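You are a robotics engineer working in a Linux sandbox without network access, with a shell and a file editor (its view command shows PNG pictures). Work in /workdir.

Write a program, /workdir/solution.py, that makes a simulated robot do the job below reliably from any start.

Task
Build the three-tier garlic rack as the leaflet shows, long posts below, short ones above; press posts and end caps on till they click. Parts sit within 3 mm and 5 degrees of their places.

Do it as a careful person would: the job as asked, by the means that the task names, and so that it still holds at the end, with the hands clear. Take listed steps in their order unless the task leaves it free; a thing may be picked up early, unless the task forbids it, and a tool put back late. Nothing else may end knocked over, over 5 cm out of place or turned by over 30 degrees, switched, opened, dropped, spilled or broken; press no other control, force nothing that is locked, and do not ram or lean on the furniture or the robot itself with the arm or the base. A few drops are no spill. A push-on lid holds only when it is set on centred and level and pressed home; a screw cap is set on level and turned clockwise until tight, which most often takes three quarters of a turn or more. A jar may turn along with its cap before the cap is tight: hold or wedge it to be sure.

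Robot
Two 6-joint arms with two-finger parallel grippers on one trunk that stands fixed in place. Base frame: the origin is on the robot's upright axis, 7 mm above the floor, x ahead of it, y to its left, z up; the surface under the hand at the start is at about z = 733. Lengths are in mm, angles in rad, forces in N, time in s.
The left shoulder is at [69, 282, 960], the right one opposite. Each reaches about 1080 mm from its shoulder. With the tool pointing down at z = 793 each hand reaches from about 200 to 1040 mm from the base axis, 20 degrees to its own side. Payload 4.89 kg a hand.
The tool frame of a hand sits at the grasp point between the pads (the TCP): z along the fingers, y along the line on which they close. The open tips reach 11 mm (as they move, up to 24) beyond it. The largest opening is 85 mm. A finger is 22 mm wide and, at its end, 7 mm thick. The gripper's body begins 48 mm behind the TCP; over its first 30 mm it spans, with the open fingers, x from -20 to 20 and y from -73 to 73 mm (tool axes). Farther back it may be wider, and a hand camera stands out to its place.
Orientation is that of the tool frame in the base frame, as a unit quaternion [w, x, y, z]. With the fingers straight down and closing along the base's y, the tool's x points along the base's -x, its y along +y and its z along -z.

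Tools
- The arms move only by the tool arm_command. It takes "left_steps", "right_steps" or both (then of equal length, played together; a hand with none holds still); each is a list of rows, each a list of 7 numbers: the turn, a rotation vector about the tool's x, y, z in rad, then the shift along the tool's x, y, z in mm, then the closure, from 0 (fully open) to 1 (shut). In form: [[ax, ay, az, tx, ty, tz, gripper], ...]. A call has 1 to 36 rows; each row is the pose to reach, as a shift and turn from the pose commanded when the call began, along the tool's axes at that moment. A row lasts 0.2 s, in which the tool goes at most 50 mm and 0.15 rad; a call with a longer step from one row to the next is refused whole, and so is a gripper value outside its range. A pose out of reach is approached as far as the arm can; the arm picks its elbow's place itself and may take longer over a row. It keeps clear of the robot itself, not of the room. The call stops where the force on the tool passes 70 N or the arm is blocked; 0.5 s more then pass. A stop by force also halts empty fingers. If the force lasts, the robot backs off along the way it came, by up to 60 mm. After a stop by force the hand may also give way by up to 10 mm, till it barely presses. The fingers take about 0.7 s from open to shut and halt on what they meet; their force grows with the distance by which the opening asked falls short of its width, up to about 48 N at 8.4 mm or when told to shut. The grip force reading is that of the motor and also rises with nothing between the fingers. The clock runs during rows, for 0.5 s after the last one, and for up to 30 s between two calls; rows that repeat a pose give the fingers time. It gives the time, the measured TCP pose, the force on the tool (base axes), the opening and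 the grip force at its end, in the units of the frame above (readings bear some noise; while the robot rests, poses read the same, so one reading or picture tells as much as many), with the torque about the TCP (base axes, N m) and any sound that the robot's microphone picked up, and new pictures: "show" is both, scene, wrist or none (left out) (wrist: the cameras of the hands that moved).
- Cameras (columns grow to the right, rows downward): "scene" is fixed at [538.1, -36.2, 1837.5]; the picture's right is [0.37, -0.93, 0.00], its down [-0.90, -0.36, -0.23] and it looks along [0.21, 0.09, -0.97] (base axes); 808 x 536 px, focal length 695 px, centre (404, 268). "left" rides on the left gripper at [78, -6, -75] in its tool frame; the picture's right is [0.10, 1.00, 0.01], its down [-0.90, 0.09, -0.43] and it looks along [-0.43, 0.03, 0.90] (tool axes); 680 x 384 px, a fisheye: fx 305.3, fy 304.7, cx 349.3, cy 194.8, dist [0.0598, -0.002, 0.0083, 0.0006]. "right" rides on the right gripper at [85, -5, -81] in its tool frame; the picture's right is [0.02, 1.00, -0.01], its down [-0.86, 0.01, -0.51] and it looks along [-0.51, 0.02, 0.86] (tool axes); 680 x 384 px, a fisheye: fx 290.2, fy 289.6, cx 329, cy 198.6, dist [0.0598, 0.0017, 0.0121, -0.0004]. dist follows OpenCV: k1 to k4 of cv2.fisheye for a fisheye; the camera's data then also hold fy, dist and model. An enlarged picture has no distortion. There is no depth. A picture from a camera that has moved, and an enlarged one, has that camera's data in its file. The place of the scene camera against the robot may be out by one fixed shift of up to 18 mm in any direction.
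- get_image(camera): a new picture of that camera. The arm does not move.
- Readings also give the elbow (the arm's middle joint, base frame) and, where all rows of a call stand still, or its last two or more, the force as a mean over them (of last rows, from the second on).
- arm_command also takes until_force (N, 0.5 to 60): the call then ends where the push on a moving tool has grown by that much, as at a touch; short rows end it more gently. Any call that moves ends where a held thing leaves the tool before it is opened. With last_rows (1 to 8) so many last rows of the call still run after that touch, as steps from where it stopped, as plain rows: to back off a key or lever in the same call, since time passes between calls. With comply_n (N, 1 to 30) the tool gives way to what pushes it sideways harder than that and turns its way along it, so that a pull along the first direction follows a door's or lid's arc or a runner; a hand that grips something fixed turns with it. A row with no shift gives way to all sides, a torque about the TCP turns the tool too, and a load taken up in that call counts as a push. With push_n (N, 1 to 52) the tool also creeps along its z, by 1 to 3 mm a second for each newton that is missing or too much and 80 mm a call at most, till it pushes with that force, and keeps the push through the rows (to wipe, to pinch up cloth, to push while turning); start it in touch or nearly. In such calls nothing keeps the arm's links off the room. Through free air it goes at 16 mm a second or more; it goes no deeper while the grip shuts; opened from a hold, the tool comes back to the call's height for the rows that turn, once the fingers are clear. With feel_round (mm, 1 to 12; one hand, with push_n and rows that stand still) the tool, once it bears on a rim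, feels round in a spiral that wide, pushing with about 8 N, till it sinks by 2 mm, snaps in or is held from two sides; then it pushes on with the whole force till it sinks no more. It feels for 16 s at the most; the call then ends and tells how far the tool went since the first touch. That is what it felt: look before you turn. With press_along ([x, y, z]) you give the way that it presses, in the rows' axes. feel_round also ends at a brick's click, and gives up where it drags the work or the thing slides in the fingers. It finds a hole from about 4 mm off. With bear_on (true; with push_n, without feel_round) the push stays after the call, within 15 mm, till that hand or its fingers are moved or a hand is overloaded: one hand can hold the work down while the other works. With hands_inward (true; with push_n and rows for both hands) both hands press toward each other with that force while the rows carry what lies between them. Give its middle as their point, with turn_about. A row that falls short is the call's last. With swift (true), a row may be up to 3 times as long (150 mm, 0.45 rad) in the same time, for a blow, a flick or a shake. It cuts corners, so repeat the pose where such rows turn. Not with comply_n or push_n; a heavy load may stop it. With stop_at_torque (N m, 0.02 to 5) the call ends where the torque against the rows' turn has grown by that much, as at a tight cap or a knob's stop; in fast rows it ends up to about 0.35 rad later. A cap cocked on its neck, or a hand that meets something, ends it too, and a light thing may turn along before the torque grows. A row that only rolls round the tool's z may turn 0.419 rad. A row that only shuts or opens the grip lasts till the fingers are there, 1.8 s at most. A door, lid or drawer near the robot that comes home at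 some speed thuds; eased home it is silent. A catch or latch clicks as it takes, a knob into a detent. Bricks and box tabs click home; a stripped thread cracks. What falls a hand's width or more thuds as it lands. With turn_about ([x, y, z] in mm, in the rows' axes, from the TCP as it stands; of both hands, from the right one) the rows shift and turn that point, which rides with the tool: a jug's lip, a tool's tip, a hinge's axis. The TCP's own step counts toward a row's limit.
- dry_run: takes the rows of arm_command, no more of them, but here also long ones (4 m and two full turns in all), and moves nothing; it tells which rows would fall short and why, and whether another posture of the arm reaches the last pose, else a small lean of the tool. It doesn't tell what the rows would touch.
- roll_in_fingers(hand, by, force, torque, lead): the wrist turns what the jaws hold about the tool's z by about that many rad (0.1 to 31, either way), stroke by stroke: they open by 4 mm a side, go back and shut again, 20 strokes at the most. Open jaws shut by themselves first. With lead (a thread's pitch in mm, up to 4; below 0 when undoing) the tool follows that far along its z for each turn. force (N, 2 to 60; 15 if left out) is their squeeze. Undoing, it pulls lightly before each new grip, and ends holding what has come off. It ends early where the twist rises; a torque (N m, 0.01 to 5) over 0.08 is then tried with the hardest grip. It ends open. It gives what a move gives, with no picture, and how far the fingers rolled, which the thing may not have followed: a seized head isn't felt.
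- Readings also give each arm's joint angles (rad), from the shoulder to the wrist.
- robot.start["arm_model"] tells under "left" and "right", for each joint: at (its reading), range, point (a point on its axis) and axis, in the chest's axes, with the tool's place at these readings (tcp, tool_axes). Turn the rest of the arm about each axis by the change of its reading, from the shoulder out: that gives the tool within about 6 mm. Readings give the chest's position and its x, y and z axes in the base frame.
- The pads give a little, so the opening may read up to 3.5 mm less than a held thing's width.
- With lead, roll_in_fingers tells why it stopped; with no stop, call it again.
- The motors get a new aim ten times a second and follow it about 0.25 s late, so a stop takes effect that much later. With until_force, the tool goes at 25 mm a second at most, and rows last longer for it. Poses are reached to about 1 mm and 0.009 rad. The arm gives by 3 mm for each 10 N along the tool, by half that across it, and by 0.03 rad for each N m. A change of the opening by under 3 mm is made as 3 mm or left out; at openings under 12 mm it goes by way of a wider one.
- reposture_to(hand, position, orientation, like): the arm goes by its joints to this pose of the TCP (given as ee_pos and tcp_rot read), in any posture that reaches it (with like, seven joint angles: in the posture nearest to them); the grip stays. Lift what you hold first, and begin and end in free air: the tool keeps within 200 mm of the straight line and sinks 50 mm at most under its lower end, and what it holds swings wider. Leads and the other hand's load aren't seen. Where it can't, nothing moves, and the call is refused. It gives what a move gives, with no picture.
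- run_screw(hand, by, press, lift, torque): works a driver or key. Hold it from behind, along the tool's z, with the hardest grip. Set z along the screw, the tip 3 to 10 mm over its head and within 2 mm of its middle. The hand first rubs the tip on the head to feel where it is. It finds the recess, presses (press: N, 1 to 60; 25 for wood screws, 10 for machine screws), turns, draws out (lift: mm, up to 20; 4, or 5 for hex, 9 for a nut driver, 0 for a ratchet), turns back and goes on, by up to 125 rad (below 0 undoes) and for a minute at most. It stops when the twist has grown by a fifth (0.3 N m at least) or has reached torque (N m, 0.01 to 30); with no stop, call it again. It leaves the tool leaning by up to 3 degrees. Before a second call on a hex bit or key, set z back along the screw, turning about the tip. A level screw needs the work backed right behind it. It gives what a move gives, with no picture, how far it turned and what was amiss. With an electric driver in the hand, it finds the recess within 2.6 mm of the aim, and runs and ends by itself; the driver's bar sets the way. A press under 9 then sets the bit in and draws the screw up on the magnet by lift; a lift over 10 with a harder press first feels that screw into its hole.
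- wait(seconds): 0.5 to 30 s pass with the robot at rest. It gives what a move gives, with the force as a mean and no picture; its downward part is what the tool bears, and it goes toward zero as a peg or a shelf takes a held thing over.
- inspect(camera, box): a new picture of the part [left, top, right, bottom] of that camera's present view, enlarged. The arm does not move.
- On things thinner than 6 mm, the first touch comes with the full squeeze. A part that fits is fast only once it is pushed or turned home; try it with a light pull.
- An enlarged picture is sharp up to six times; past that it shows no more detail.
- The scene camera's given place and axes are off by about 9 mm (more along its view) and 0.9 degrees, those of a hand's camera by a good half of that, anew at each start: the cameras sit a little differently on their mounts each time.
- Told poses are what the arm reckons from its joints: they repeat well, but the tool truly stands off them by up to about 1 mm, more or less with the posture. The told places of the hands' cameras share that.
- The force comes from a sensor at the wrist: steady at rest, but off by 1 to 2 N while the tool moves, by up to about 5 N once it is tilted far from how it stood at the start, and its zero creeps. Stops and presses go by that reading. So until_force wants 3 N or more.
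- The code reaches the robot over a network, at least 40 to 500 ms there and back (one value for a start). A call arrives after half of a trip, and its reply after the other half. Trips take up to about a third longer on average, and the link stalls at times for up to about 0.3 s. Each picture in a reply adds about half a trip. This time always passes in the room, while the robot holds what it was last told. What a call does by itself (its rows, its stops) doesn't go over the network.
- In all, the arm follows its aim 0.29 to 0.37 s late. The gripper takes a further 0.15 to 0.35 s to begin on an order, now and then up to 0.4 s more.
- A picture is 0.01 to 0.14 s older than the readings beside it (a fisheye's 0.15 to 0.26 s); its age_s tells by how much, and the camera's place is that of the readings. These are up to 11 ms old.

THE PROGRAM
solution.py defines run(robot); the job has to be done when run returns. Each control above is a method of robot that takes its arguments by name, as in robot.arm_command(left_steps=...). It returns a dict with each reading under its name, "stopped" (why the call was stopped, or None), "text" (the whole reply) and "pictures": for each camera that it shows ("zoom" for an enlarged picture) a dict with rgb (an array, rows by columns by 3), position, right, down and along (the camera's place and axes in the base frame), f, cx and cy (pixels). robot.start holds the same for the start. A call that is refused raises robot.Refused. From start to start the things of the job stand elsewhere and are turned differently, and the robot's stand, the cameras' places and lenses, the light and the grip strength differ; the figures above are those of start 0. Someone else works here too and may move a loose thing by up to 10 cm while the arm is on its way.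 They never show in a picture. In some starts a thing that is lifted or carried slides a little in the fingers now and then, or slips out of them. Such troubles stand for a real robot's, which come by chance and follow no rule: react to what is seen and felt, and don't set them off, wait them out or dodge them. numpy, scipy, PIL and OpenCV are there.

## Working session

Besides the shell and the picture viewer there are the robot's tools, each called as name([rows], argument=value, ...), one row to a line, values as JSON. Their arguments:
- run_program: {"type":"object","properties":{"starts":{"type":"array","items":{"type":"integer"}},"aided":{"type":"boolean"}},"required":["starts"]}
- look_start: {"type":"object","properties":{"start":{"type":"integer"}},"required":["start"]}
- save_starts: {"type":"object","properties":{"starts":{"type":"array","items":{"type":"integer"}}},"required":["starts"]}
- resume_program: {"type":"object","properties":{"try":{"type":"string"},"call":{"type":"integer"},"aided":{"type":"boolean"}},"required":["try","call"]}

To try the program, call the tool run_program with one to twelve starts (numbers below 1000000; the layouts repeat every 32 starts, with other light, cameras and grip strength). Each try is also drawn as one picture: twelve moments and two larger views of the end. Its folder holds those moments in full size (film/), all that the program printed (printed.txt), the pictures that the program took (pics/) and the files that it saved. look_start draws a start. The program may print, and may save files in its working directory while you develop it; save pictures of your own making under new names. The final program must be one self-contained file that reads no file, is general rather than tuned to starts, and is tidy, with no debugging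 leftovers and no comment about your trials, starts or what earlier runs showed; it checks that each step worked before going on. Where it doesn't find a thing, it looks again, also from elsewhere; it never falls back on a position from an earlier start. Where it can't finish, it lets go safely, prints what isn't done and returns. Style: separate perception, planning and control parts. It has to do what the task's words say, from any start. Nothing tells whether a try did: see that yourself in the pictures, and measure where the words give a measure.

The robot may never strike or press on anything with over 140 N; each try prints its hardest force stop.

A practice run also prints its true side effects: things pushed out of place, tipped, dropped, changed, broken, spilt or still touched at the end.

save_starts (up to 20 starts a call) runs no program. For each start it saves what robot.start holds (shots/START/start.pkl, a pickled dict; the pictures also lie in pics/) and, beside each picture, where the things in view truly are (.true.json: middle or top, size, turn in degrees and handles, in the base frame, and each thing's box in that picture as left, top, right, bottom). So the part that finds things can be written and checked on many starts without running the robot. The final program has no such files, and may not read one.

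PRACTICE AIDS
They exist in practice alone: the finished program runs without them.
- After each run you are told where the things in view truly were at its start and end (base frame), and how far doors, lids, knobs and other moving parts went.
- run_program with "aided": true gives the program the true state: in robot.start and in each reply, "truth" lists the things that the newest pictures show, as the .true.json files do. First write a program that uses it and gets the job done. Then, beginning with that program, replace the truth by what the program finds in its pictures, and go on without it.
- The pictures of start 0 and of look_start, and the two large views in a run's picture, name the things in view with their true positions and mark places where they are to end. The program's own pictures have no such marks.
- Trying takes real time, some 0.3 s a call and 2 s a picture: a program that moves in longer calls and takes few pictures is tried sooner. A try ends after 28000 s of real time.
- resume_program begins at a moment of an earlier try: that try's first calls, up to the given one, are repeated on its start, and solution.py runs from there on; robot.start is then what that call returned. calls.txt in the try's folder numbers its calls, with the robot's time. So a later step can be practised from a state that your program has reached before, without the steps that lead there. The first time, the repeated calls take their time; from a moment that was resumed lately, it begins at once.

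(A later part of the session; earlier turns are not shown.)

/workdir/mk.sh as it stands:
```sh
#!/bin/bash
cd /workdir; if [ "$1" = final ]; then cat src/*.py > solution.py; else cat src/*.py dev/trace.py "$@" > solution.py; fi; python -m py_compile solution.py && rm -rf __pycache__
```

```bash
cd /workdir && cat src/d_world.py src/c_find.py
```

```text
# ======================================================================================
# Perception: keeping track of the world
# ======================================================================================

TABLE_GUESS = 738.0  # only where the fit of the table's height begins


def calibrate(things, views, corrections, searches, others=()):
    """Fits things on the table together with its height, their scale and the cameras' mounts."""
    adjustment = Adjustment(things, views, ON_TABLE, others, calibrate=True)
    for search_mm in searches:
        adjustment.run(search_mm)
    for camera in {view.camera for view in views}:
        corrections[camera] = corrections[camera] + adjustment.change(camera)


def refit(thing, views, world, least_support=0.5):
    """Moves a thing to where the views show it, close to where it was; False if they don't."""
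    others = [other for other in world.things if other is not thing]
    centres, radii = thing.balls()
    on_table = abs((centres[:, 2] - radii).min() - world.ground) < 3 and not 0.01 < abs(thing.axis[2]) < 0.9999
    best, best_support = None, least_support
    for search_mm in (2, 9):
        seen = thing.copy()
        Adjustment([seen], views, ON_TABLE if on_table else FREE, others).run(search_mm)
        borne, shown = support(seen, views, others)
        if borne > best_support and shown > 0.25:
            best, best_support = seen, borne
        if best_support > 0.75:
            break
    if best:
        thing.pose = best.pose
    return best is not None


def is_gone(thing, view, others):
    """Whether the view shows the place of a thing well, and nothing there."""
    outline = Outline(thing, view, others)
    return len(outline) > max(0.7 * outline.possible, 12) and outline.best_shift(3)[1] < 0.15


def slid_guesses(held, tool, view):
    """The likeliest poses to which a thing may have slid and turned between the pads."""
    steps = np.arange(-20, 21) * 0.6
    shifts = np.array([[x, 0, z] for x in steps for z in steps]) @ tool[:3, :3].T
    pads, guesses = shifted(tool, 12 * tool[:3, 2]), []
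    for angle in np.arange(-12, 13) * min(1.5 / held.reach, 0.05):
        guess = held.copy(pads @ pose_of([0, 0, 0], turn([0, angle, 0])) @ np.linalg.inv(pads), shaded=True)
        outline = Outline(guess, view)
        if len(outline) >= 12:
            scores = outline.matches(view.project(outline.points + shifts[:, None]), 0.4 * outline.zoom)
            guess.position += shifts[np.argmax(scores)]
            guesses.append((scores.max(), guess))
    return [guess for _, guess in sorted(guesses, key=lambda pair: -pair[0])[:5]]


def sight_held(held, tool, view):
    """Updates the pose of a held thing. It is taken to have slid only where the view clearly shows that."""
    best = held.copy(shaded=True)
    Adjustment([best], [view], NUDGED).run(0)
    best_support, whole = support(best, [view])
    if best_support < 0.9:
        best_support = max(best_support + 0.12, 0.65)
        for guess in slid_guesses(held, tool, view):
            Adjustment([guess], [view], SLID, axes=tool[:3, :3]).run(0)
            borne, shown = support(guess, [view])
            borne -= np.linalg.norm(guess.position - held.position) / 300
            if borne > best_support and shown > 0.7 * whole:
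                best, best_support = guess, borne
    held.pose = best.pose


def sight_rack(world, views, held=()):
    """Updates the rack's place. Returns the small tilt with which these views see it besides, or None."""
    top = world.rack.top()
    others = [thing for thing in [*world.things, *held] if thing not in top]
    best, best_support = None, 0.6
    for search_mm in (0, 8):
        seen = [place.copy(shaded=place.kind in PARTS) for place in top]
        if search_mm:
            Adjustment(seen, views, ON_TABLE, others, rigid=True).run(search_mm)
        for fine_mm in (2, 0):
            Adjustment(seen, views, NUDGED, others, rigid=True).run(fine_mm)
        borne, shown = np.transpose([support(member, views, seen + others) for member in seen])
        shown[0] *= 4
        if shown.sum() > 0.5 and borne @ shown > best_support * shown.sum():
            best, best_support = seen[0], borne @ shown / shown.sum()
        if best_support > 0.85:
            break
    if best is None:
        return None
    world.rack.follow(top[0], best)
    return best.pose @ np.linalg.inv(top[0].pose)


def missing(world):
    """How many of each of the kit's things are unaccounted for."""
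    kit = {**{f"{colour} basket": 1 for colour in COLOURS}, **dict.fromkeys(PARTS, 4)}
    counts = {name: count - sum(thing.name == name for thing in world.things) for name, count in kit.items()}
    return {name: count for name, count in counts.items() if count > 0}


def take_stock(world, views):
    """Confirms the known things and searches for the others: on the table, in the baskets and on the rack."""
    rack = world.rack
    if rack and rack.built and sight_rack(world, views) is None:
        top = rack.top()[0]
        seen = find_basket(views, top.colour, [top.position[2]], world.scale, [world.leaflet])
        if seen:
            rack.follow(top, seen)
    world.loose = [thing for thing in world.loose
                   if refit(thing, views, world) or support(thing, views, world.things)[1] < 0.25]
    seats = rack.open_places() if rack else []
    for colour in COLOURS:
        if f"{colour} basket" in missing(world):
            heights = [world.ground, *(seat.position[2] for seat in seats if seat.colour == colour)]
            basket = find_basket(views, colour, heights, world.scale, world.things)
            world.loose += [basket] if basket else []
    for seat in seats:
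        part = seat.copy()
        if seat.name in missing(world) and refit(part, views, world, 0.65):
            world.loose.append(part)
    levels = [(world.ground, WORK_AREA)]
    levels += [(thing.position[2] + FLOOR_TOP * world.scale, thing.position[:2] + [[-110], [110]])
               for thing in world.things if thing.kind == "basket"]
    for level, area in levels:
        wanted = {name: count for name, count in missing(world).items() if name in PARTS}
        if wanted:
            world.loose += find_parts(views, level, world.scale, wanted, world.things, area)


def first_world(views, corrections):
    """The world as the first views show it, or None if a basket or the leaflet can't be made out."""
    baskets = {}
    for view in views:
        if len(baskets) < len(COLOURS):
            baskets = {**first_baskets(view, TABLE_GUESS), **baskets}
    baskets = list(baskets.values())
    if len(baskets) < len(COLOURS):
        return None
    scale = np.median([basket.scale for basket in baskets])
    for basket in baskets:
        basket.scale = scale
    calibrate(baskets, views, corrections, (55, 5))
    readings = (read_leaflet(view, baskets[0].position[2], baskets) for view in views)
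    reading = next((reading for reading in readings if reading), None)
    if not reading or min(support(basket, views, baskets)[0] for basket in baskets) < 0.7:
        return None
    world = World(baskets[0].position[2], baskets[0].scale, *reading, list(baskets))
    take_stock(world, views)
    resting = [thing for thing in world.loose if thing.upright and abs(thing.position[2] - world.ground) < 1]
    calibrate(resting, views, corrections, (0,), world.things)
    world.ground, world.scale = resting[0].position[2], resting[0].scale
    world.outline = ConvexHull(np.vstack([thing.balls()[0][:, :2] for thing in world.loose])).equations
    return world

# ======================================================================================
# Perception: finding baskets, posts, caps and the leaflet
# ======================================================================================

WORK_AREA = np.array([[450.0, -800.0], [1250.0, 800.0]])


def level_grid(area, z, step):
    """Points (rows, columns, 3) that cover a level rectangle."""
    x, y = np.meshgrid(*(np.arange(low, high, step) for low, high in np.transpose(area)), indexing="ij")
    return np.dstack([x, y, np.full(x.shape, z)])


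def peaks_of(scores, least, spacing, most):
    """Indices of the highest local peaks of a map."""
    scores, found = scores.copy(), []
    while len(found) < most and scores.max() > least:
        row, column = np.unravel_index(np.argmax(scores), scores.shape)
        found.append((row, column))
        cv2.circle(scores, (int(column), int(row)), spacing, -1, -1)
    return found


def slide_to_edges(thing, view, reach_mm, others=()):
    """Slides a thing along its level to where its outline matches the view best; returns how well."""
    outline = Outline(thing, view, others)
    if len(outline) < 12:
        return 0.0
    shift, score = outline.best_shift(reach_mm)
    thing.position += view.on_level(view.project(thing.middle) + shift, thing.middle[2]) - thing.middle
    return score * min(1.0, 2 * len(outline) / outline.possible)


def basket_guesses(view, colour, z, scales, others=()):
    """Rough poses of an upright basket at height z, the likeliest first."""
    grid = level_grid(WORK_AREA, z + 20, 6)
    pixels = view.project(grid)
    seen = sample(view.mask(colour).astype(np.float32), pixels) * view.frames(pixels)
    scores = cv2.GaussianBlur(seen, (0, 0), 7) - 1.3 * cv2.GaussianBlur(seen, (0, 0), 22)
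    guesses = []
    for peak in peaks_of(scores, 0.1, 25, 3):
        tries = [Thing("basket", [*grid[peak][:2], z], yawed(yaw), scale, colour)
                 for yaw in np.radians(np.arange(0, 180, 7.5)) for scale in scales]
        matches = [slide_to_edges(basket, view, 40, others) for basket in tries]
        guesses.append((max(matches) + scores[peak], tries[np.argmax(matches)]))
    return [basket for _, basket in sorted(guesses, key=lambda guess: -guess[0])]


def first_baskets(view, z):
    """The baskets in one view while the kit's scale is still unknown."""
    found, scales = {}, (0.93, 1.0, 1.07)
    for colour in COLOURS:
        for basket in basket_guesses(view, colour, z, scales):
            Adjustment([basket], [view], ANY_SIZE).run(8)
            if support(basket, [view])[0] > 0.55 and 0.8 < basket.scale < 1.25:
                found[colour], scales = basket, (basket.scale,)
                break
    return found


def find_basket(views, colour, heights, scale, others):
    """A basket that stands, level or nearly so, at one of the heights."""
    best, best_support = None, 0.6
    for z in heights:
        for view in views:
            for guess in basket_guesses(view, colour, z, (scale,), others)[:1]:
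                for freedom, bonus in ((ON_TABLE, 0.1), (FREE, 0.0)):
                    basket = guess.copy()
                    Adjustment([basket], views, freedom, others).run(15).run(4)
                    borne, shown = support(basket, views, others)
                    if borne + bonus > best_support and shown > 0.6:
                        best, best_support = basket, borne + bonus
                    if best_support > 0.92:
                        return best
    return best


def table_brightness(view):
    """Brightness of each pixel against that of the table round it."""
    light, peak = view.channel("white"), view.rgb.max(2)
    grey = (light > 0.8 * peak) & (light > 40)
    middle = np.zeros_like(grey)
    middle[grey.shape[0] // 6:-grey.shape[0] // 4, grey.shape[1] // 6:-grey.shape[1] // 6] = True
    level = np.median(light[grey & middle]) if (grey & middle).any() else 100.0
    table = (grey & (light > 0.72 * level) & (light < 1.25 * level)).astype(np.float32)
    small = [cv2.GaussianBlur(cv2.resize(image, None, fx=0.125, fy=0.125, interpolation=cv2.INTER_AREA), (0, 0), 4)
             for image in (light * table, table)]
    return light / cv2.resize((small[0] + 0.02 * level) / (small[1] + 0.02), tuple(map(int, view.size)))


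def whiteness(view, ground, others):
    """How white each pixel is (0 to 1); negative where the leaflet or the robot leaves that open."""
    pixels = np.dstack(np.meshgrid(*(np.arange(1.5, size, 4) for size in view.size)))
    paper = [other for other in others if other.kind == "leaflet"]
    covered = view.hidden(view.on_level(pixels, ground).reshape(-1, 3), paper).reshape(pixels.shape[:2])
    covered = cv2.resize(covered.astype(np.float32), tuple(map(int, view.size))) > 0
    return np.where(covered, -1, np.clip((table_brightness(view) - 1.15) / 0.25, 0, 1)).astype(np.float32)


def white_map(views, whites, grid, others):
    """For each point of the grid, how well the views agree that it is white (0 to 1)."""
    pixels = [view.project(grid) for view in views]
    votes = np.array([sample(white, places) for white, places in zip(whites, pixels)])
    valid = np.array([view.frames(places) for view, places in zip(views, pixels)]) & (votes >= 0)
    votes *= valid
    likely = votes.sum(0) > 0.9
    for view, sees in zip(views, valid):
        sees[likely] &= ~view.hidden(grid[likely], others)
    return (likely * (votes * valid).sum(0) / np.maximum(valid.sum(0), 2)).astype(np.float32)


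def lying_part(kind, middle, heading, ground, scale):
    """A post or cap on its side, its top toward the heading."""
    part = Thing(kind, [0, 0, 0], yawed(heading) @ turn([0, np.pi / 2, 0]), scale)
    part.position = np.array([*middle[:2], ground + part.radius]) - part.middle
    return part


def low_part_guesses(agreement, grid, peak, ground, scale):
    """Caps in any posture and lying posts that could make the low white blob at the peak."""
    _, labels = cv2.connectedComponents((agreement > 0.75 * agreement[peak]).astype(np.uint8))
    blob = grid[labels == labels[peak]]
    blob = blob[np.linalg.norm(blob - grid[peak], axis=1) < 90]
    way = np.linalg.svd(blob - blob.mean(0), full_matrices=False)[2][0]
    along = (blob - blob.mean(0)) @ way
    if np.ptp(along) > 32:
        middle, heading = blob.mean(0) + way * (along.max() + along.min()) / 2, np.arctan2(way[1], way[0])
        return [lying_part(kind, middle, heading + flip, ground, scale)
                for kind in POSTS for flip in (0, np.pi)]
    x, y = grid[peak][:2]
    return [Thing("cap", [x, y, ground], scale=scale),
            Thing("cap", [x, y, ground + CAP_HEIGHT * scale], turn([np.pi, 0, 0]), scale),
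            *(lying_part("cap", grid[peak], heading, ground, scale) for heading in np.radians(np.arange(0, 360, 30)))]


def part_guesses(views, whites, area, ground, scale, others, least):
    """Groups of rival guesses, one group for each spot where the views agree on a white top."""
    for height in (LONG_POST, SHORT_POST, CAP_HEIGHT - 3):
        grid = level_grid(area, ground + height * scale, 2.5)
        agreement = cv2.GaussianBlur(white_map(views, whites, grid, others), (0, 0), 1.4)
        for peak in peaks_of(agreement, least, 7, 30):
            if any(other.distance(grid[peak][None])[0] < 5 for other in others):
                continue
            if height > CAP_HEIGHT:
                yield [Thing(kind, [*grid[peak][:2], ground], scale=scale) for kind in POSTS]
            else:
                yield low_part_guesses(agreement, grid, peak, ground, scale)


def find_parts(views, ground, scale, wanted, others, area=WORK_AREA):
    """Posts and caps on a level; wanted tells how many of each kind. Clear finds come first and hide what is behind."""
    whites = [whiteness(view, ground, others) for view in views]
    others, found = list(others), []
    for least_agreement, least_support in ((0.7, 0.68), (0.45, 0.55)):
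        if all(sum(part.kind == kind for _, part in found) >= count for kind, count in wanted.items()):
            break
        for rivals in part_guesses(views, whites, area, ground, scale, others, least_agreement):
            best, best_support = None, least_support
            for part in rivals:
                Adjustment([part], views, ON_TABLE, others).run(3)
                borne, shown = support(part, views, others)
                apart = all(other.distance(part.middle[None])[0] > 4 for other in others)
                if borne > best_support and shown > 1.2 and apart:
                    best, best_support = part, borne
                if best and best.kind == "cap" and best.axis[2] > 0.9 and best_support > 0.72:
                    break
            if best:
                others.append(best)
                found.append((best_support, best))
    ranked = [part for _, part in sorted(found, key=lambda find: -find[0])]
    return [part for kind, count in wanted.items() for part in [p for p in ranked if p.kind == kind][:count]]


def sheet_guesses(view, z):
    """Leaflets whose lower edge is a long straight border of a bright patch."""
    paper = cv2.morphologyEx((table_brightness(view) > 1.22).astype(np.uint8), cv2.MORPH_CLOSE, np.ones((5, 5)))
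    for contour in cv2.findContours(paper, cv2.RETR_EXTERNAL, cv2.CHAIN_APPROX_NONE)[0]:
        if cv2.contourArea(contour) < 3000:
            continue
        corners = view.on_level(cv2.approxPolyDP(contour, 4, True)[:, 0], z)
        for a, b in zip(corners, np.roll(corners, -1, axis=0)):
            way = unit(b - a)
            if 170 < np.linalg.norm(b - a) < 1.2 * SHEET_WIDTH:
                axes = yawed(np.arctan2(way[0], -way[1])) @ turn([0, SHEET_LEAN, 0])
                for foot in (a + way * SHEET_WIDTH / 2, b - way * SHEET_WIDTH / 2):
                    if (view.eye - foot) @ axes[:, 0] < 0:
                        yield Thing("sheet", foot, axes)


def panel_colours(view, sheet, row, column):
    """For each colour, its share of a panel of the leaflet and how far down the panel it lies."""
    across, down = np.meshgrid(np.linspace(0.05, 0.95, 50), np.linspace(0.03, 0.97, 60))
    points = np.dstack([0 * across, (0.48 - 0.24 * (column + across)) * SHEET_WIDTH,
                        (0.885 - 0.425 * (row + down)) * SHEET_HEIGHT])
    pixels = view.project(sheet.to_world(points))
    panel = sample(view.rgb, pixels)
    hsv = cv2.cvtColor(np.float32(panel / np.percentile(panel, 85, axis=(0, 1))), cv2.COLOR_RGB2HSV)
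    result = {}
    for colour, (middle, spread, _) in HUES.items():
        inked = (np.abs((hsv[..., 0] - middle + 180) % 360 - 180) < spread) & (hsv[..., 1] > 0.3) & view.frames(pixels)
        result[colour] = inked.mean(), np.median(down[inked]) if inked.any() else 0.0
    return result


def read_leaflet(view, z, others):
    """The leaflet and the baskets' colours from the bottom up, or None.

    The order is that of the drawing of the finished rack; the view from above has to agree with it.
    """
    best, best_support = None, 0.35
    for sheet in sheet_guesses(view, z):
        Adjustment([sheet], [view], ON_TABLE, others).run(12)
        sizing = Adjustment([sheet], [view], ANY_SIZE, others)
        for reach_mm in (25, 12, 6, 3):
            sizing.step(reach_mm, 0, False)
        finished, from_above = panel_colours(view, sheet, 1, 2), panel_colours(view, sheet, 1, 3)
        order = sorted(COLOURS, key=lambda colour: -finished[colour][1])
        legible = all(finished[colour][0] > 0.025 for colour in COLOURS)
        agreed = from_above[order[2]][0] > 0.12 + 2 * sum(from_above[colour][0] for colour in order[:2])
        if legible and agreed:
            outline = Outline(sheet, view, others)
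            match = outline.best_shift(15)[1] if len(outline) > 20 else 0.0
            if match > best_support:
                stand = Thing("leaflet", sheet.position, sheet.axes, sheet.scale)
                best, best_support = (stand, order), match
    return best
```

```bash
cd /workdir && cat src/b_fit.py; cat dev/trace.py; cat dev/sum.py dev/lg.sh
```

```text
# ======================================================================================
# Perception: pictures, and fitting the shapes to their edges
# ======================================================================================

HUES = {"green": (135, 32, 0.36), "yellow": (46, 17, 0.55), "red": (0, 22, 0.6)}  # middle, spread, saturation
TINTS = {"green": (-0.8, 1.0, -0.2), "yellow": (0.2, 0.8, -1.0), "red": (0.9, -1.0, -0.2)}

# How far a fit may shift (x, y, z), turn (about them) and grow a thing, as standard deviations.
ON_TABLE = np.array([30, 30, 1e-3, 1e-6, 1e-6, 0.3, 1e-7])
ANY_SIZE = np.array([30, 30, 1e-3, 1e-6, 1e-6, 0.3, 0.1])
NUDGED = np.array([1.0, 1.0, 0.7, 0.003, 0.003, 0.008, 1e-7])
SLID = np.array([10, 0.5, 10, 0.005, 0.2, 0.005, 1e-7])  # between the pads, in the tool's axes
FREE = np.array([15, 15, 15, 0.2, 0.2, 0.2, 1e-7])


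class View:
    """An undistorted picture with the pose of its camera; the columns of axes are right, down and along."""

    def __init__(self, camera, picture, correction, blockers=()):
        self.camera, self.blockers = camera, list(blockers)
        self.rgb = np.asarray(picture["rgb"], np.float32)
        self.size = np.array(self.rgb.shape[1::-1])
        self.f = picture["f"]
        self.centre = np.array([picture["cx"], picture["cy"]]) - 0.5
        self.eye = np.array(picture["position"], float)
        self.axes = turn(turn_vector(np.column_stack([picture[k] for k in ("right", "down", "along")])))
        self.shift(correction)
        self._channels = {}
        self._balance()

    def _balance(self):
        """Makes the prevailing grey neutral."""
        pixels = self.rgb[::6, ::6].reshape(-1, 3)
        grey = pixels[(pixels.min(1) > 0.72 * pixels.max(1)) & (pixels.min(1) > 45) & (pixels.max(1) < 245)]
        if len(grey) > 100:
            self.rgb = self.rgb / np.median(grey / grey.mean(1, keepdims=True), axis=0)

    def shift(self, step):
        """Shifts and turns the camera along and about its own axes."""
        self.eye = self.eye + self.axes @ step[:3]
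        self.axes = self.axes @ turn(step[3:])

    def project(self, points):
        local = (np.asarray(points) - self.eye) @ self.axes
        return self.centre + self.f * local[..., :2] / np.maximum(local[..., 2:], 1e-3)

    def rays(self, pixels):
        flat = (np.asarray(pixels, float) - self.centre) / self.f
        return np.concatenate([flat, np.ones_like(flat[..., :1])], axis=-1) @ self.axes.T

    def on_level(self, pixels, z):
        rays = self.rays(pixels)
        return self.eye + rays * (z - self.eye[2]) / np.minimum(rays[..., 2:], -1e-3)

    def frames(self, pixels, border=3):
        return np.all((pixels > border) & (pixels < self.size - 1 - border), axis=-1)

    def pixels_per_mm(self, point):
        return self.f / max((point - self.eye) @ self.axes[:, 2], 30.0)

    def may_overlap(self, thing, other):
        a, b = thing.middle - self.eye, other.middle - self.eye
        far_a, far_b = np.sqrt(a @ a), np.sqrt(b @ b)
        return a @ b > far_a * far_b * np.cos(min(1.5 * (thing.reach / far_a + other.reach / far_b), np.pi))

    def may_show(self, thing):
        return self.frames(self.project(thing.middle), -2 * thing.reach * self.pixels_per_mm(thing.middle))

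    def hidden(self, points, things):
        """Which points lie behind one of the things or behind the robot."""
        hidden = np.zeros(len(points), bool)
        for thing in [*things, *self.blockers]:
            hidden |= thing.first_hit(self.eye, points) < 0.998
        return hidden

    def mask(self, colour):
        hsv = cv2.cvtColor(cv2.GaussianBlur(self.rgb, (0, 0), 0.8), cv2.COLOR_RGB2HSV)
        middle, spread, saturation = HUES[colour]
        off_hue = np.abs((hsv[..., 0] - middle + 180) % 360 - 180)
        return ((off_hue < spread) & (hsv[..., 1] > saturation) & (hsv[..., 2] > 22)).astype(np.uint8)

    def channel(self, colour, slot=0):
        """A picture in which things of this colour are bright; with a slot width, their filled silhouette."""
        if (colour, slot) not in self._channels:
            if colour is None:
                image = self.rgb
            elif colour == "white":
                image = self.rgb.min(2)
            elif slot:
                disc = cv2.getStructuringElement(cv2.MORPH_ELLIPSE, (slot, slot))
                image = 100 * cv2.morphologyEx(self.mask(colour), cv2.MORPH_CLOSE, disc).astype(np.float32)
            else:
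                image = self.rgb @ np.float32(TINTS[colour])
            self._channels[colour, slot] = cv2.GaussianBlur(image, (0, 0), 0.8)
        return self._channels[colour, slot]


def sample(image, pixels):
    """Values of a picture at an array (rows, columns, 2) of places."""
    pixels = np.asarray(pixels, np.float32)
    return cv2.remap(image, pixels[..., 0], pixels[..., 1], cv2.INTER_LINEAR, borderMode=cv2.BORDER_REPLICATE)


class Outline:
    """The edges of a thing that a view should show: points, their pixels and the way to the darker side."""

    def __init__(self, thing, view, others=()):
        self.thing, self.view = thing, view
        eye = thing.to_own(view.eye)
        points, tangents, spokes = thing.shape.edges(eye)
        rays = points - eye
        across = unit(np.cross(tangents, rays))
        hit, plus, minus = np.split(
            thing.shape.first_hit(eye, np.vstack([rays, rays + 0.25 * across, rays - 0.25 * across])), 3)
        sign = np.isinf(plus).astype(float) - np.isinf(minus)
        if thing.shaded or (thing.colour == "white" and thing.axis[2] > 0.7):
            lit = (unit(rays)[:, 2] < -0.25) & (np.linalg.norm(spokes, axis=1) > PEG_RADIUS)
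            rim = (sign == 0) & (thing.shaded | lit)
            sign[rim] = np.sign(np.sum(across * spokes, axis=1))[rim]
        keep = (sign != 0) & ((1 - hit) * np.linalg.norm(rays, axis=1) < 1.0)
        self.possible = max(keep.sum(), 1)
        world, across = thing.to_world(points), (across * sign[:, None]) @ thing.axes.T
        keep &= view.frames(view.project(world))
        others = [other for other in others if other is not thing and view.may_overlap(thing, other)]
        keep[keep] = ~view.hidden(world[keep], others)
        for other in others:
            if other.colour == thing.colour:
                keep[keep] = np.isinf(other.first_hit(view.eye, world[keep] + across[keep]))
        self.flank = ((np.abs(tangents[:, 2]) > 0.99) & (points[:, 2] < thing.shape.high[2] - PEG_HEIGHT))[keep]
        self.points = world[keep]
        self.pixels = view.project(self.points)
        along = unit(view.project(self.points + 0.1 * tangents[keep] @ thing.axes.T) - self.pixels)
        normals = along[:, ::-1] * [1, -1]
        outward = view.project(self.points + 0.1 * across[keep]) - self.pixels
        self.normals = normals * np.sign(np.sum(normals * outward, axis=1, keepdims=True))
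        self.zoom = view.pixels_per_mm(self.points.mean(0) if keep.any() else thing.middle)

    def __len__(self):
        return len(self.points)

    def _image(self, rough):
        slot = 4 * int(min(self.zoom, 5) * 2.5) + 5 if rough and self.thing.kind == "basket" else 0
        return self.view.channel(None if self.thing.shaded else self.thing.colour, slot)

    def _contrast(self, inside, outside):
        return np.linalg.norm(inside - outside, axis=-1) / 1.5 if self.thing.shaded else inside - outside

    def matches(self, places, gap):
        """How well (up to 1) the outline lies on edges when it is put at each row of pixels."""
        image, gap = self._image(True), max(1.5, gap) * self.normals
        return np.clip(self._contrast(sample(image, places - gap), sample(image, places + gap)) / 30, -0.3, 1).mean(1)

    def best_shift(self, reach_mm):
        """The shift in pixels that lays the outline on the picture's edges best, and how well (0 to 1)."""
        step = max(1.0, reach_mm * self.zoom / 14)
        grid = np.arange(-np.ceil(reach_mm * self.zoom / step), np.ceil(reach_mm * self.zoom / step) + 1) * step
        shifts = np.stack(np.meshgrid(grid, grid), -1).reshape(-1, 2)
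        scores = self.matches(self.pixels + shifts[:, None], step)
        best = np.argmax(scores - 0.05 * np.linalg.norm(shifts, axis=1) / grid[-1])
        return shifts[best], scores[best]

    def offsets(self, reach, shift=(0, 0), rough=False):
        """How far along its normal each point's edge lies, in pixels, and how distinct it is (0 to 1)."""
        start = self.normals @ np.asarray(shift, float)
        steps = np.arange(-np.ceil(reach) - 1.5, np.ceil(reach) + 1.6, 0.5)
        places = (self.pixels + shift)[:, None] + steps[:, None] * self.normals[:, None]
        beside = (self.normals[:, ::-1] * [1, -1])[:, None] * np.clip(0.3 * self.zoom, 0.7, 2.0)
        profile = sum(sample(self._image(rough), places + k * beside) for k in (-1, 0, 1)) / 3
        fall = self._contrast(profile[:, :-4], profile[:, 4:])
        before, here, after, steps = fall[:, :-2], fall[:, 1:-1], fall[:, 2:], steps[3:-3]
        peaks = np.where((here >= before) & (here > after), here, 0)
        pick = np.arange(len(self)), np.argmax(peaks / (1 + (steps / reach) ** 2), axis=1)
        bend = np.minimum(before[pick] - 2 * here[pick] + after[pick], -1e-6)
        fine = np.clip(0.25 * (before[pick] - after[pick]) / bend, -0.25, 0.25)
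        return start + steps[pick[1]] + fine, np.clip((peaks[pick] - 2.5) / 10, 0, 1)

    def support(self):
        """Share of the outline that lies on an edge of the picture; ends tell more than flanks do."""
        if len(self) < 8:
            return 0.0
        near = max(1.0, 0.5 * self.zoom)
        offsets, distinct = self.offsets(near + 1)
        return np.average((np.abs(offsets) < near) * np.minimum(3 * distinct, 1), weights=1 - 0.7 * self.flank)

    def gradients(self):
        """How each point's pixel moves along its normal as the point moves in space."""
        local = (self.points - self.view.eye) @ self.view.axes
        depth = local[:, 2:]
        inward = -np.sum(self.normals * local[:, :2], axis=1, keepdims=True) / depth
        return (self.view.f / depth * np.hstack([self.normals, inward])) @ self.view.axes.T


class Adjustment:
    """Least-squares fit of the poses of things to the edges in views.

    The freedom holds along and about the axes. With rigid, the things move as one with the first of
    them. With calibrate, the cameras' mounts, the table's height and the kit's scale are fitted too.
    """

    def __init__(self, things, views, freedom, others=(), rigid=False, calibrate=False, axes=np.eye(3)):
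        self.things, self.views, self.calibrate, self.axes = things, views, calibrate, axes
        self.others = [*things, *(other for other in others if other not in things)]
        self.leader = {thing: things[0] if rigid else thing for thing in things}
        spreads = {leader: freedom for leader in self.leader.values()}
        if calibrate:
            spreads["world"] = [20, 0.1]
            for view in views:
                fixed = view.camera == "scene"
                spreads[view] = [0.01] * 3 + [1e-5] * 3 if fixed else [0.35] * 3 + [0.0008] * 3
                spreads[view.camera] = [15] * 3 + [0.015] * 3 if fixed else [4] * 3 + [0.008] * 3
        ends = np.cumsum([len(spread) for spread in spreads.values()])
        self.slots = {key: np.arange(end - len(spreads[key]), end) for key, end in zip(spreads, ends)}
        self.spread = np.concatenate(list(spreads.values()))
        self.total = np.zeros(len(self.spread))

    def change(self, key):
        return self.total[self.slots[key]]

    def run(self, search_mm):
        """Fits from coarse to fine, beginning with a search of this width round the present poses."""
        if search_mm > 0:
            self.step(3.0, search_mm, True)
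        if search_mm > 4:
            self.step(3.0, search_mm / 3, True)
            self.step(2.0, 0, True)
        for reach_mm in (1.5, 1.0, 0.6):
            self.step(reach_mm, 0, False)
        return self

    def step(self, reach_mm, search_mm, rough):
        normal, right = np.zeros((len(self.total),) * 2), np.zeros(len(self.total))
        blocks = [self._block(thing, view, reach_mm, search_mm, rough)
                  for view in self.views for thing in self.things if view.may_show(thing)]
        blocks = [block for block in blocks if block]
        step = np.zeros(len(self.total))
        for widen in (1e3, 3, 1.5, 1, 1):
            normal[:], right[:] = np.diag(self.spread ** -2.0), -self.total / self.spread ** 2
            for slots, jacobian, offsets, weights, tolerance in blocks:
                misfit = (offsets - jacobian @ step[slots]) / (tolerance * widen)
                weighted = jacobian.T * (weights / (1 + misfit ** 2) ** 2)
                normal[np.ix_(slots, slots)] += weighted @ jacobian
                right[slots] += weighted @ offsets
            step = self.spread * np.linalg.solve(normal * np.outer(self.spread, self.spread), right * self.spread)
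        self._apply(step)

    def _block(self, thing, view, reach_mm, search_mm, rough):
        outline = Outline(thing, view, self.others)
        if len(outline) < max(12, 0.1 * outline.possible):
            return None
        shift = outline.best_shift(search_mm)[0] if search_mm else (0, 0)
        reach = max(reach_mm * outline.zoom, 1.2 + reach_mm)
        offsets, distinct = outline.offsets(reach, shift, rough)
        slope = outline.gradients()
        leader = self.leader[thing]
        growth = np.sum(slope * (outline.points - thing.position), axis=1, keepdims=True)
        keys = [leader]
        columns = [slope @ self.axes, np.cross(outline.points - leader.middle, slope) @ self.axes, growth]
        if self.calibrate:
            camera = -np.hstack([slope @ view.axes, np.cross(outline.points - view.eye, slope) @ view.axes])
            keys += ["world", view, view.camera]
            columns += [slope[:, 2:], growth, camera, camera]
        weights = distinct / max(1.0, 0.3 * outline.zoom) ** 2
        return np.concatenate([self.slots[key] for key in keys]), np.hstack(columns), offsets, weights, 0.5 * reach

    def _apply(self, step):
        self.total += step
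        pivots = {thing: leader.middle for thing, leader in self.leader.items()}
        for thing, pivot in pivots.items():
            move = step[self.slots[self.leader[thing]]]
            spin = turn(self.axes @ move[3:6])
            thing.axes = spin @ thing.axes
            thing.position = pivot + self.axes @ move[:3] + spin @ (thing.position - pivot)
            thing.scale *= 1 + move[6]
            if self.calibrate:
                rise, growth = step[self.slots["world"]]
                thing.position = thing.position + rise * UP
                thing.scale *= 1 + growth
        if self.calibrate:
            for view in self.views:
                view.shift(step[self.slots[view]] + step[self.slots[view.camera]])


def support(thing, views, others=()):
    """Share of a thing's visible outline that the views bear out, and how many whole outlines they show."""
    outlines = [Outline(thing, view, others) for view in views]
    shown = np.array([len(outline) / outline.possible * (len(outline) >= 8) for outline in outlines])
    return shown @ [outline.support() for outline in outlines] / max(shown.sum(), 1e-6), shown.sum()



# ---- dev tracing ----
import builtins, pickle, time, traceback
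np.set_printoptions(suppress=True, linewidth=200, precision=2)
_log = open('log.txt', 'w')
_st = dict(t=0, truth=[], n=0, views=[], job=None)
def L(*a): builtins.print('[%d %.0f]' % (_st['n'], _st['t']), *a, file=_log, flush=True)
def print(*a): L('PRINT', *a); builtins.print(*a)
class _Robot:
    def __init__(s, r): s.r = r; s.start = r.start; s.Refused = r.Refused
    def arm_command(s, **k):
        o = s.r.arm_command(**k); _st['t'] = o['time_s']; _st['n'] += 1; a = 'left' if 'left_steps' in k else 'right'
        _st['text'] = o['text']; _st.setdefault('w', []).append(o[a + '_grip_width'])
        if 'feel_round' in k: L('  TEXT', repr(o['text'][:500]))
        if o['stopped'] or o.get('heard') or len(k) > 1:
            L('   cmd', a[0], {x: y for x, y in k.items() if 'steps' not in x and x != 'press_along'}, o[a + '_ee_pos'], 'F', o[a + '_force'], 'w', o[a + '_grip_width'], o.get('heard') or '', (o['stopped'] or '')[:110].replace('the force on the tool changed by as much as was asked; the commanded pose now lies', 'force'))
        return o
    def inspect(s, **k):
        o = s.r.inspect(**k); _st['n'] += 1; _st['truth'] = o.get('truth') or []
        return o
    def __getattr__(s, n): return getattr(s.r, n)
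def _err(t):
    c = [x for x in _st['truth'] if t.name in x['name']]
    if not c: return ''
    x = min(c, key=lambda x: np.linalg.norm(t.middle - x['centre']))
    return 'vs truth %s tilt %s' % ((t.middle - x['centre']).round(1), x['tilt'])
def _dump(t): return None if t is None else (t.kind, t.position.copy(), t.axes.copy(), t.scale, t.colour)
_vi = View.__init__
def _vinit(s, camera, picture, correction, blockers=()):
    _vi(s, camera, picture, correction, blockers); j = _st['job']; w = j.world; s.n = _st['n']
    _st['views'].append(dict(n=s.n, cam=camera, pic={k: v for k, v in picture.items() if k != 'rgb'}, corr=correction.copy(), truth=_st['truth'],
        arms={a: (x.pose.copy(), x.width, _dump(x.held)) for a, x in j.arms.items()},
        balls=[(b.centres, b.radii) for b in blockers if isinstance(b, Balls)],
        world=w and dict(ground=w.ground, scale=w.scale, order=w.order, leaflet=_dump(w.leaflet), loose=[_dump(t) for t in w.loose], outline=w.outline,
                         base=w.rack and _dump(w.rack.base), built=w.rack and [w.rack.places.index(p) for p in w.rack.built])))
    pickle.dump(_st['views'], open('views.pkl', 'wb'))
View.__init__ = _vinit
_refit = refit
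def refit(thing, views, world, *a):
    t0 = thing.copy(); r = _refit(thing, views, world, *a)
    if len(views) == 1 or not r:
        L('  refit', thing.name, r, 'd', (thing.position - t0.position).round(1), 'tilt', (1000 * (thing.axis - t0.axis)).round(), 'gap %.1f' % thing.gap_to(t0), 'sup', np.array(support(thing, views, world.things)), _err(thing))
    return r
_sh = sight_held
def sight_held(held, tool, view):
    t0 = held.copy(); _sh(held, tool, view)
    L('  held', held.name, 'SLID' * int(held.gap_to(t0) > 2.5), 'd', (held.position - t0.position).round(1), 'tilt', (1000 * (held.axis - t0.axis)).round(), 'sup', np.array(support(held.copy(shaded=True), [view])), _err(held))
_sr = sight_rack
def sight_rack(world, views, held=()):
    top = world.rack.top()[0]; t0 = top.copy(); r = _sr(world, views, held); t = top.copy()
    if r is not None: t.pose = r @ t.pose
    L('  rack', r is not None, 'd', (t.position - t0.position).round(1), 'rot', (1000 * turn_vector(t.axes @ t0.axes.T)).round(), 'sup', np.array(support(t, views, [x for x in [*world.things, *held] if x is not top])), _err(top))
    return r
_tk = Arm.take
def _take(s, thing, grasp, pose):
    r = _tk(s, thing, grasp, pose)
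    if not r: L('  take failed: widths', _st['w'][-3:], 'wanted %.1f' % grasp.width)
    return r
Arm.take = _take
_ar = Arm._arrive
def _arrive(s, poses, openings=None):
    p0 = s.pose
    try: _ar(s, poses, openings)
    except Setback as e:
        L('  ARRIVE', e, 'from', p0[:3, 3], 'goal', poses[-1][:3, 3], poses[-1][:3, 2], 'at', s.pose[:3, 3], 'slack %.0f roll %.2f' % (s.kinematics.slack(poses[-1][:3, 3], poses[-1][:3, 2]), s.kinematics.roll(poses[-1])), len(poses)); L('  TEXT', repr(_st['text'])); raise
Arm._arrive = _arrive
_fw = first_world
def first_world(views, corrections):
    t0 = time.process_time(); w = _fw(views, corrections)
    L('first world %.0fs' % (time.process_time() - t0), w and (round(w.ground, 1), round(w.scale * 188, 1), w.order, missing(w)), corrections)
    if w: L('   ', ' | '.join('%s %s %.2f' % (t.name[0], t.middle.round(1), support(t, views, w.things)[0]) for t in w.loose))
    return w
_ts = take_stock
def take_stock(world, views):
    t0 = time.process_time(); old = list(world.loose); _ts(world, views)
    L('stock %.0fs' % (time.process_time() - t0), len(views), 'missing', missing(world), 'new', [(t.name, t.middle.round(), t.axis) for t in world.loose if t not in old] if world.rack else '')
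_co = Job.carry_out
def _carry_out(s, c):
    L('CARRY', c.side, c.thing.name, c.thing.middle.round(), '->', c.goal.position.round(), 'seat' if c.goal in s.world.rack.places else 'aside', 'lean %d/%d' % tuple(np.degrees(np.arccos(np.clip(-p[2, 2], -1, 1))).round() for p in (c.pick, c.place)), 'camz %.1f' % c.place[2, 0], 'cost %.1f' % c.cost)
    _co(s, c)
Job.carry_out = _carry_out
_aim = Job.aim
def _aim2(s, arm, *a):
    r = _aim(s, arm, *a); L('  aim', r[:3, 3], 'w', arm.width); return r
Job.aim = _aim2
def run(robot):
    _st['job'] = Job(_Robot(robot))
    try: _st['job'].run()
    except Exception: L(traceback.format_exc()); raise
"""anomalies of traced runs"""
import re,glob,sys,numpy as np
def sh(l): return re.sub(r'stopped in row (\d+).*',r'STOP\1',re.sub(' +',' ',l.strip()).replace('[ ','[').replace(' ]',']').replace('vs truth','vs'))[:170]
for d in sorted(sum((glob.glob('/workdir/runs/%s*'%a) for a in sys.argv[1:]),[])):
    L=open(d+'/log.txt').read().split('\n'); print('==',d.split('/')[-1]); carries=[[]]
    for l in L:
        if 'CARRY' in l: carries.append([])
        carries[-1].append(l)
    tips=0; first=0
    for c in carries:
        out=[]
        if sum(' aim ' in l for l in c)>1: out.append('  RETRY x%d'%sum(' aim ' in l for l in c))
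        tips+=any("'until_force': 40" in l for l in c)
        for l in c:
            m=re.search(r'sup \[ ?([\d.]+) +([\d.]+)',l)
            if re.search("SLID|PRINT (?!The rack is)|False|ARRIVE|TEXT|take failed|Trace|thud|force': (52|60)|missing {'",l) or (m and float(m[1])<.72): out.append('  '+sh(l))
        if out: print(sh(c[0]) if 'CARRY' in c[0] else ''); print('\n'.join(out))
    if tips: print('fingertip presses',tips)
#!/bin/bash
# lg.sh run [grep args]  compact log
r=$1; shift
sed -e 's/stopped in row \([0-9]*\) (\(left\|right\) hand): the force on the tool changed.*/STOP\1/' -e "s/{'until_force': \([0-9.]*\)}/uf\1/" -e 's/  */ /g' -e 's/\[ /[/g' -e 's/ \]/]/g' -e 's/vs truth/vs/' /workdir/runs/$r/log.txt | cut -c1-${W:-170} | if [ $# -gt 0 ]; then grep "$@"; else cat; fi
```

```bash
cd /workdir && ./mk.sh && wc -l solution.py && nproc
```

```text
2029 solution.py
2
```

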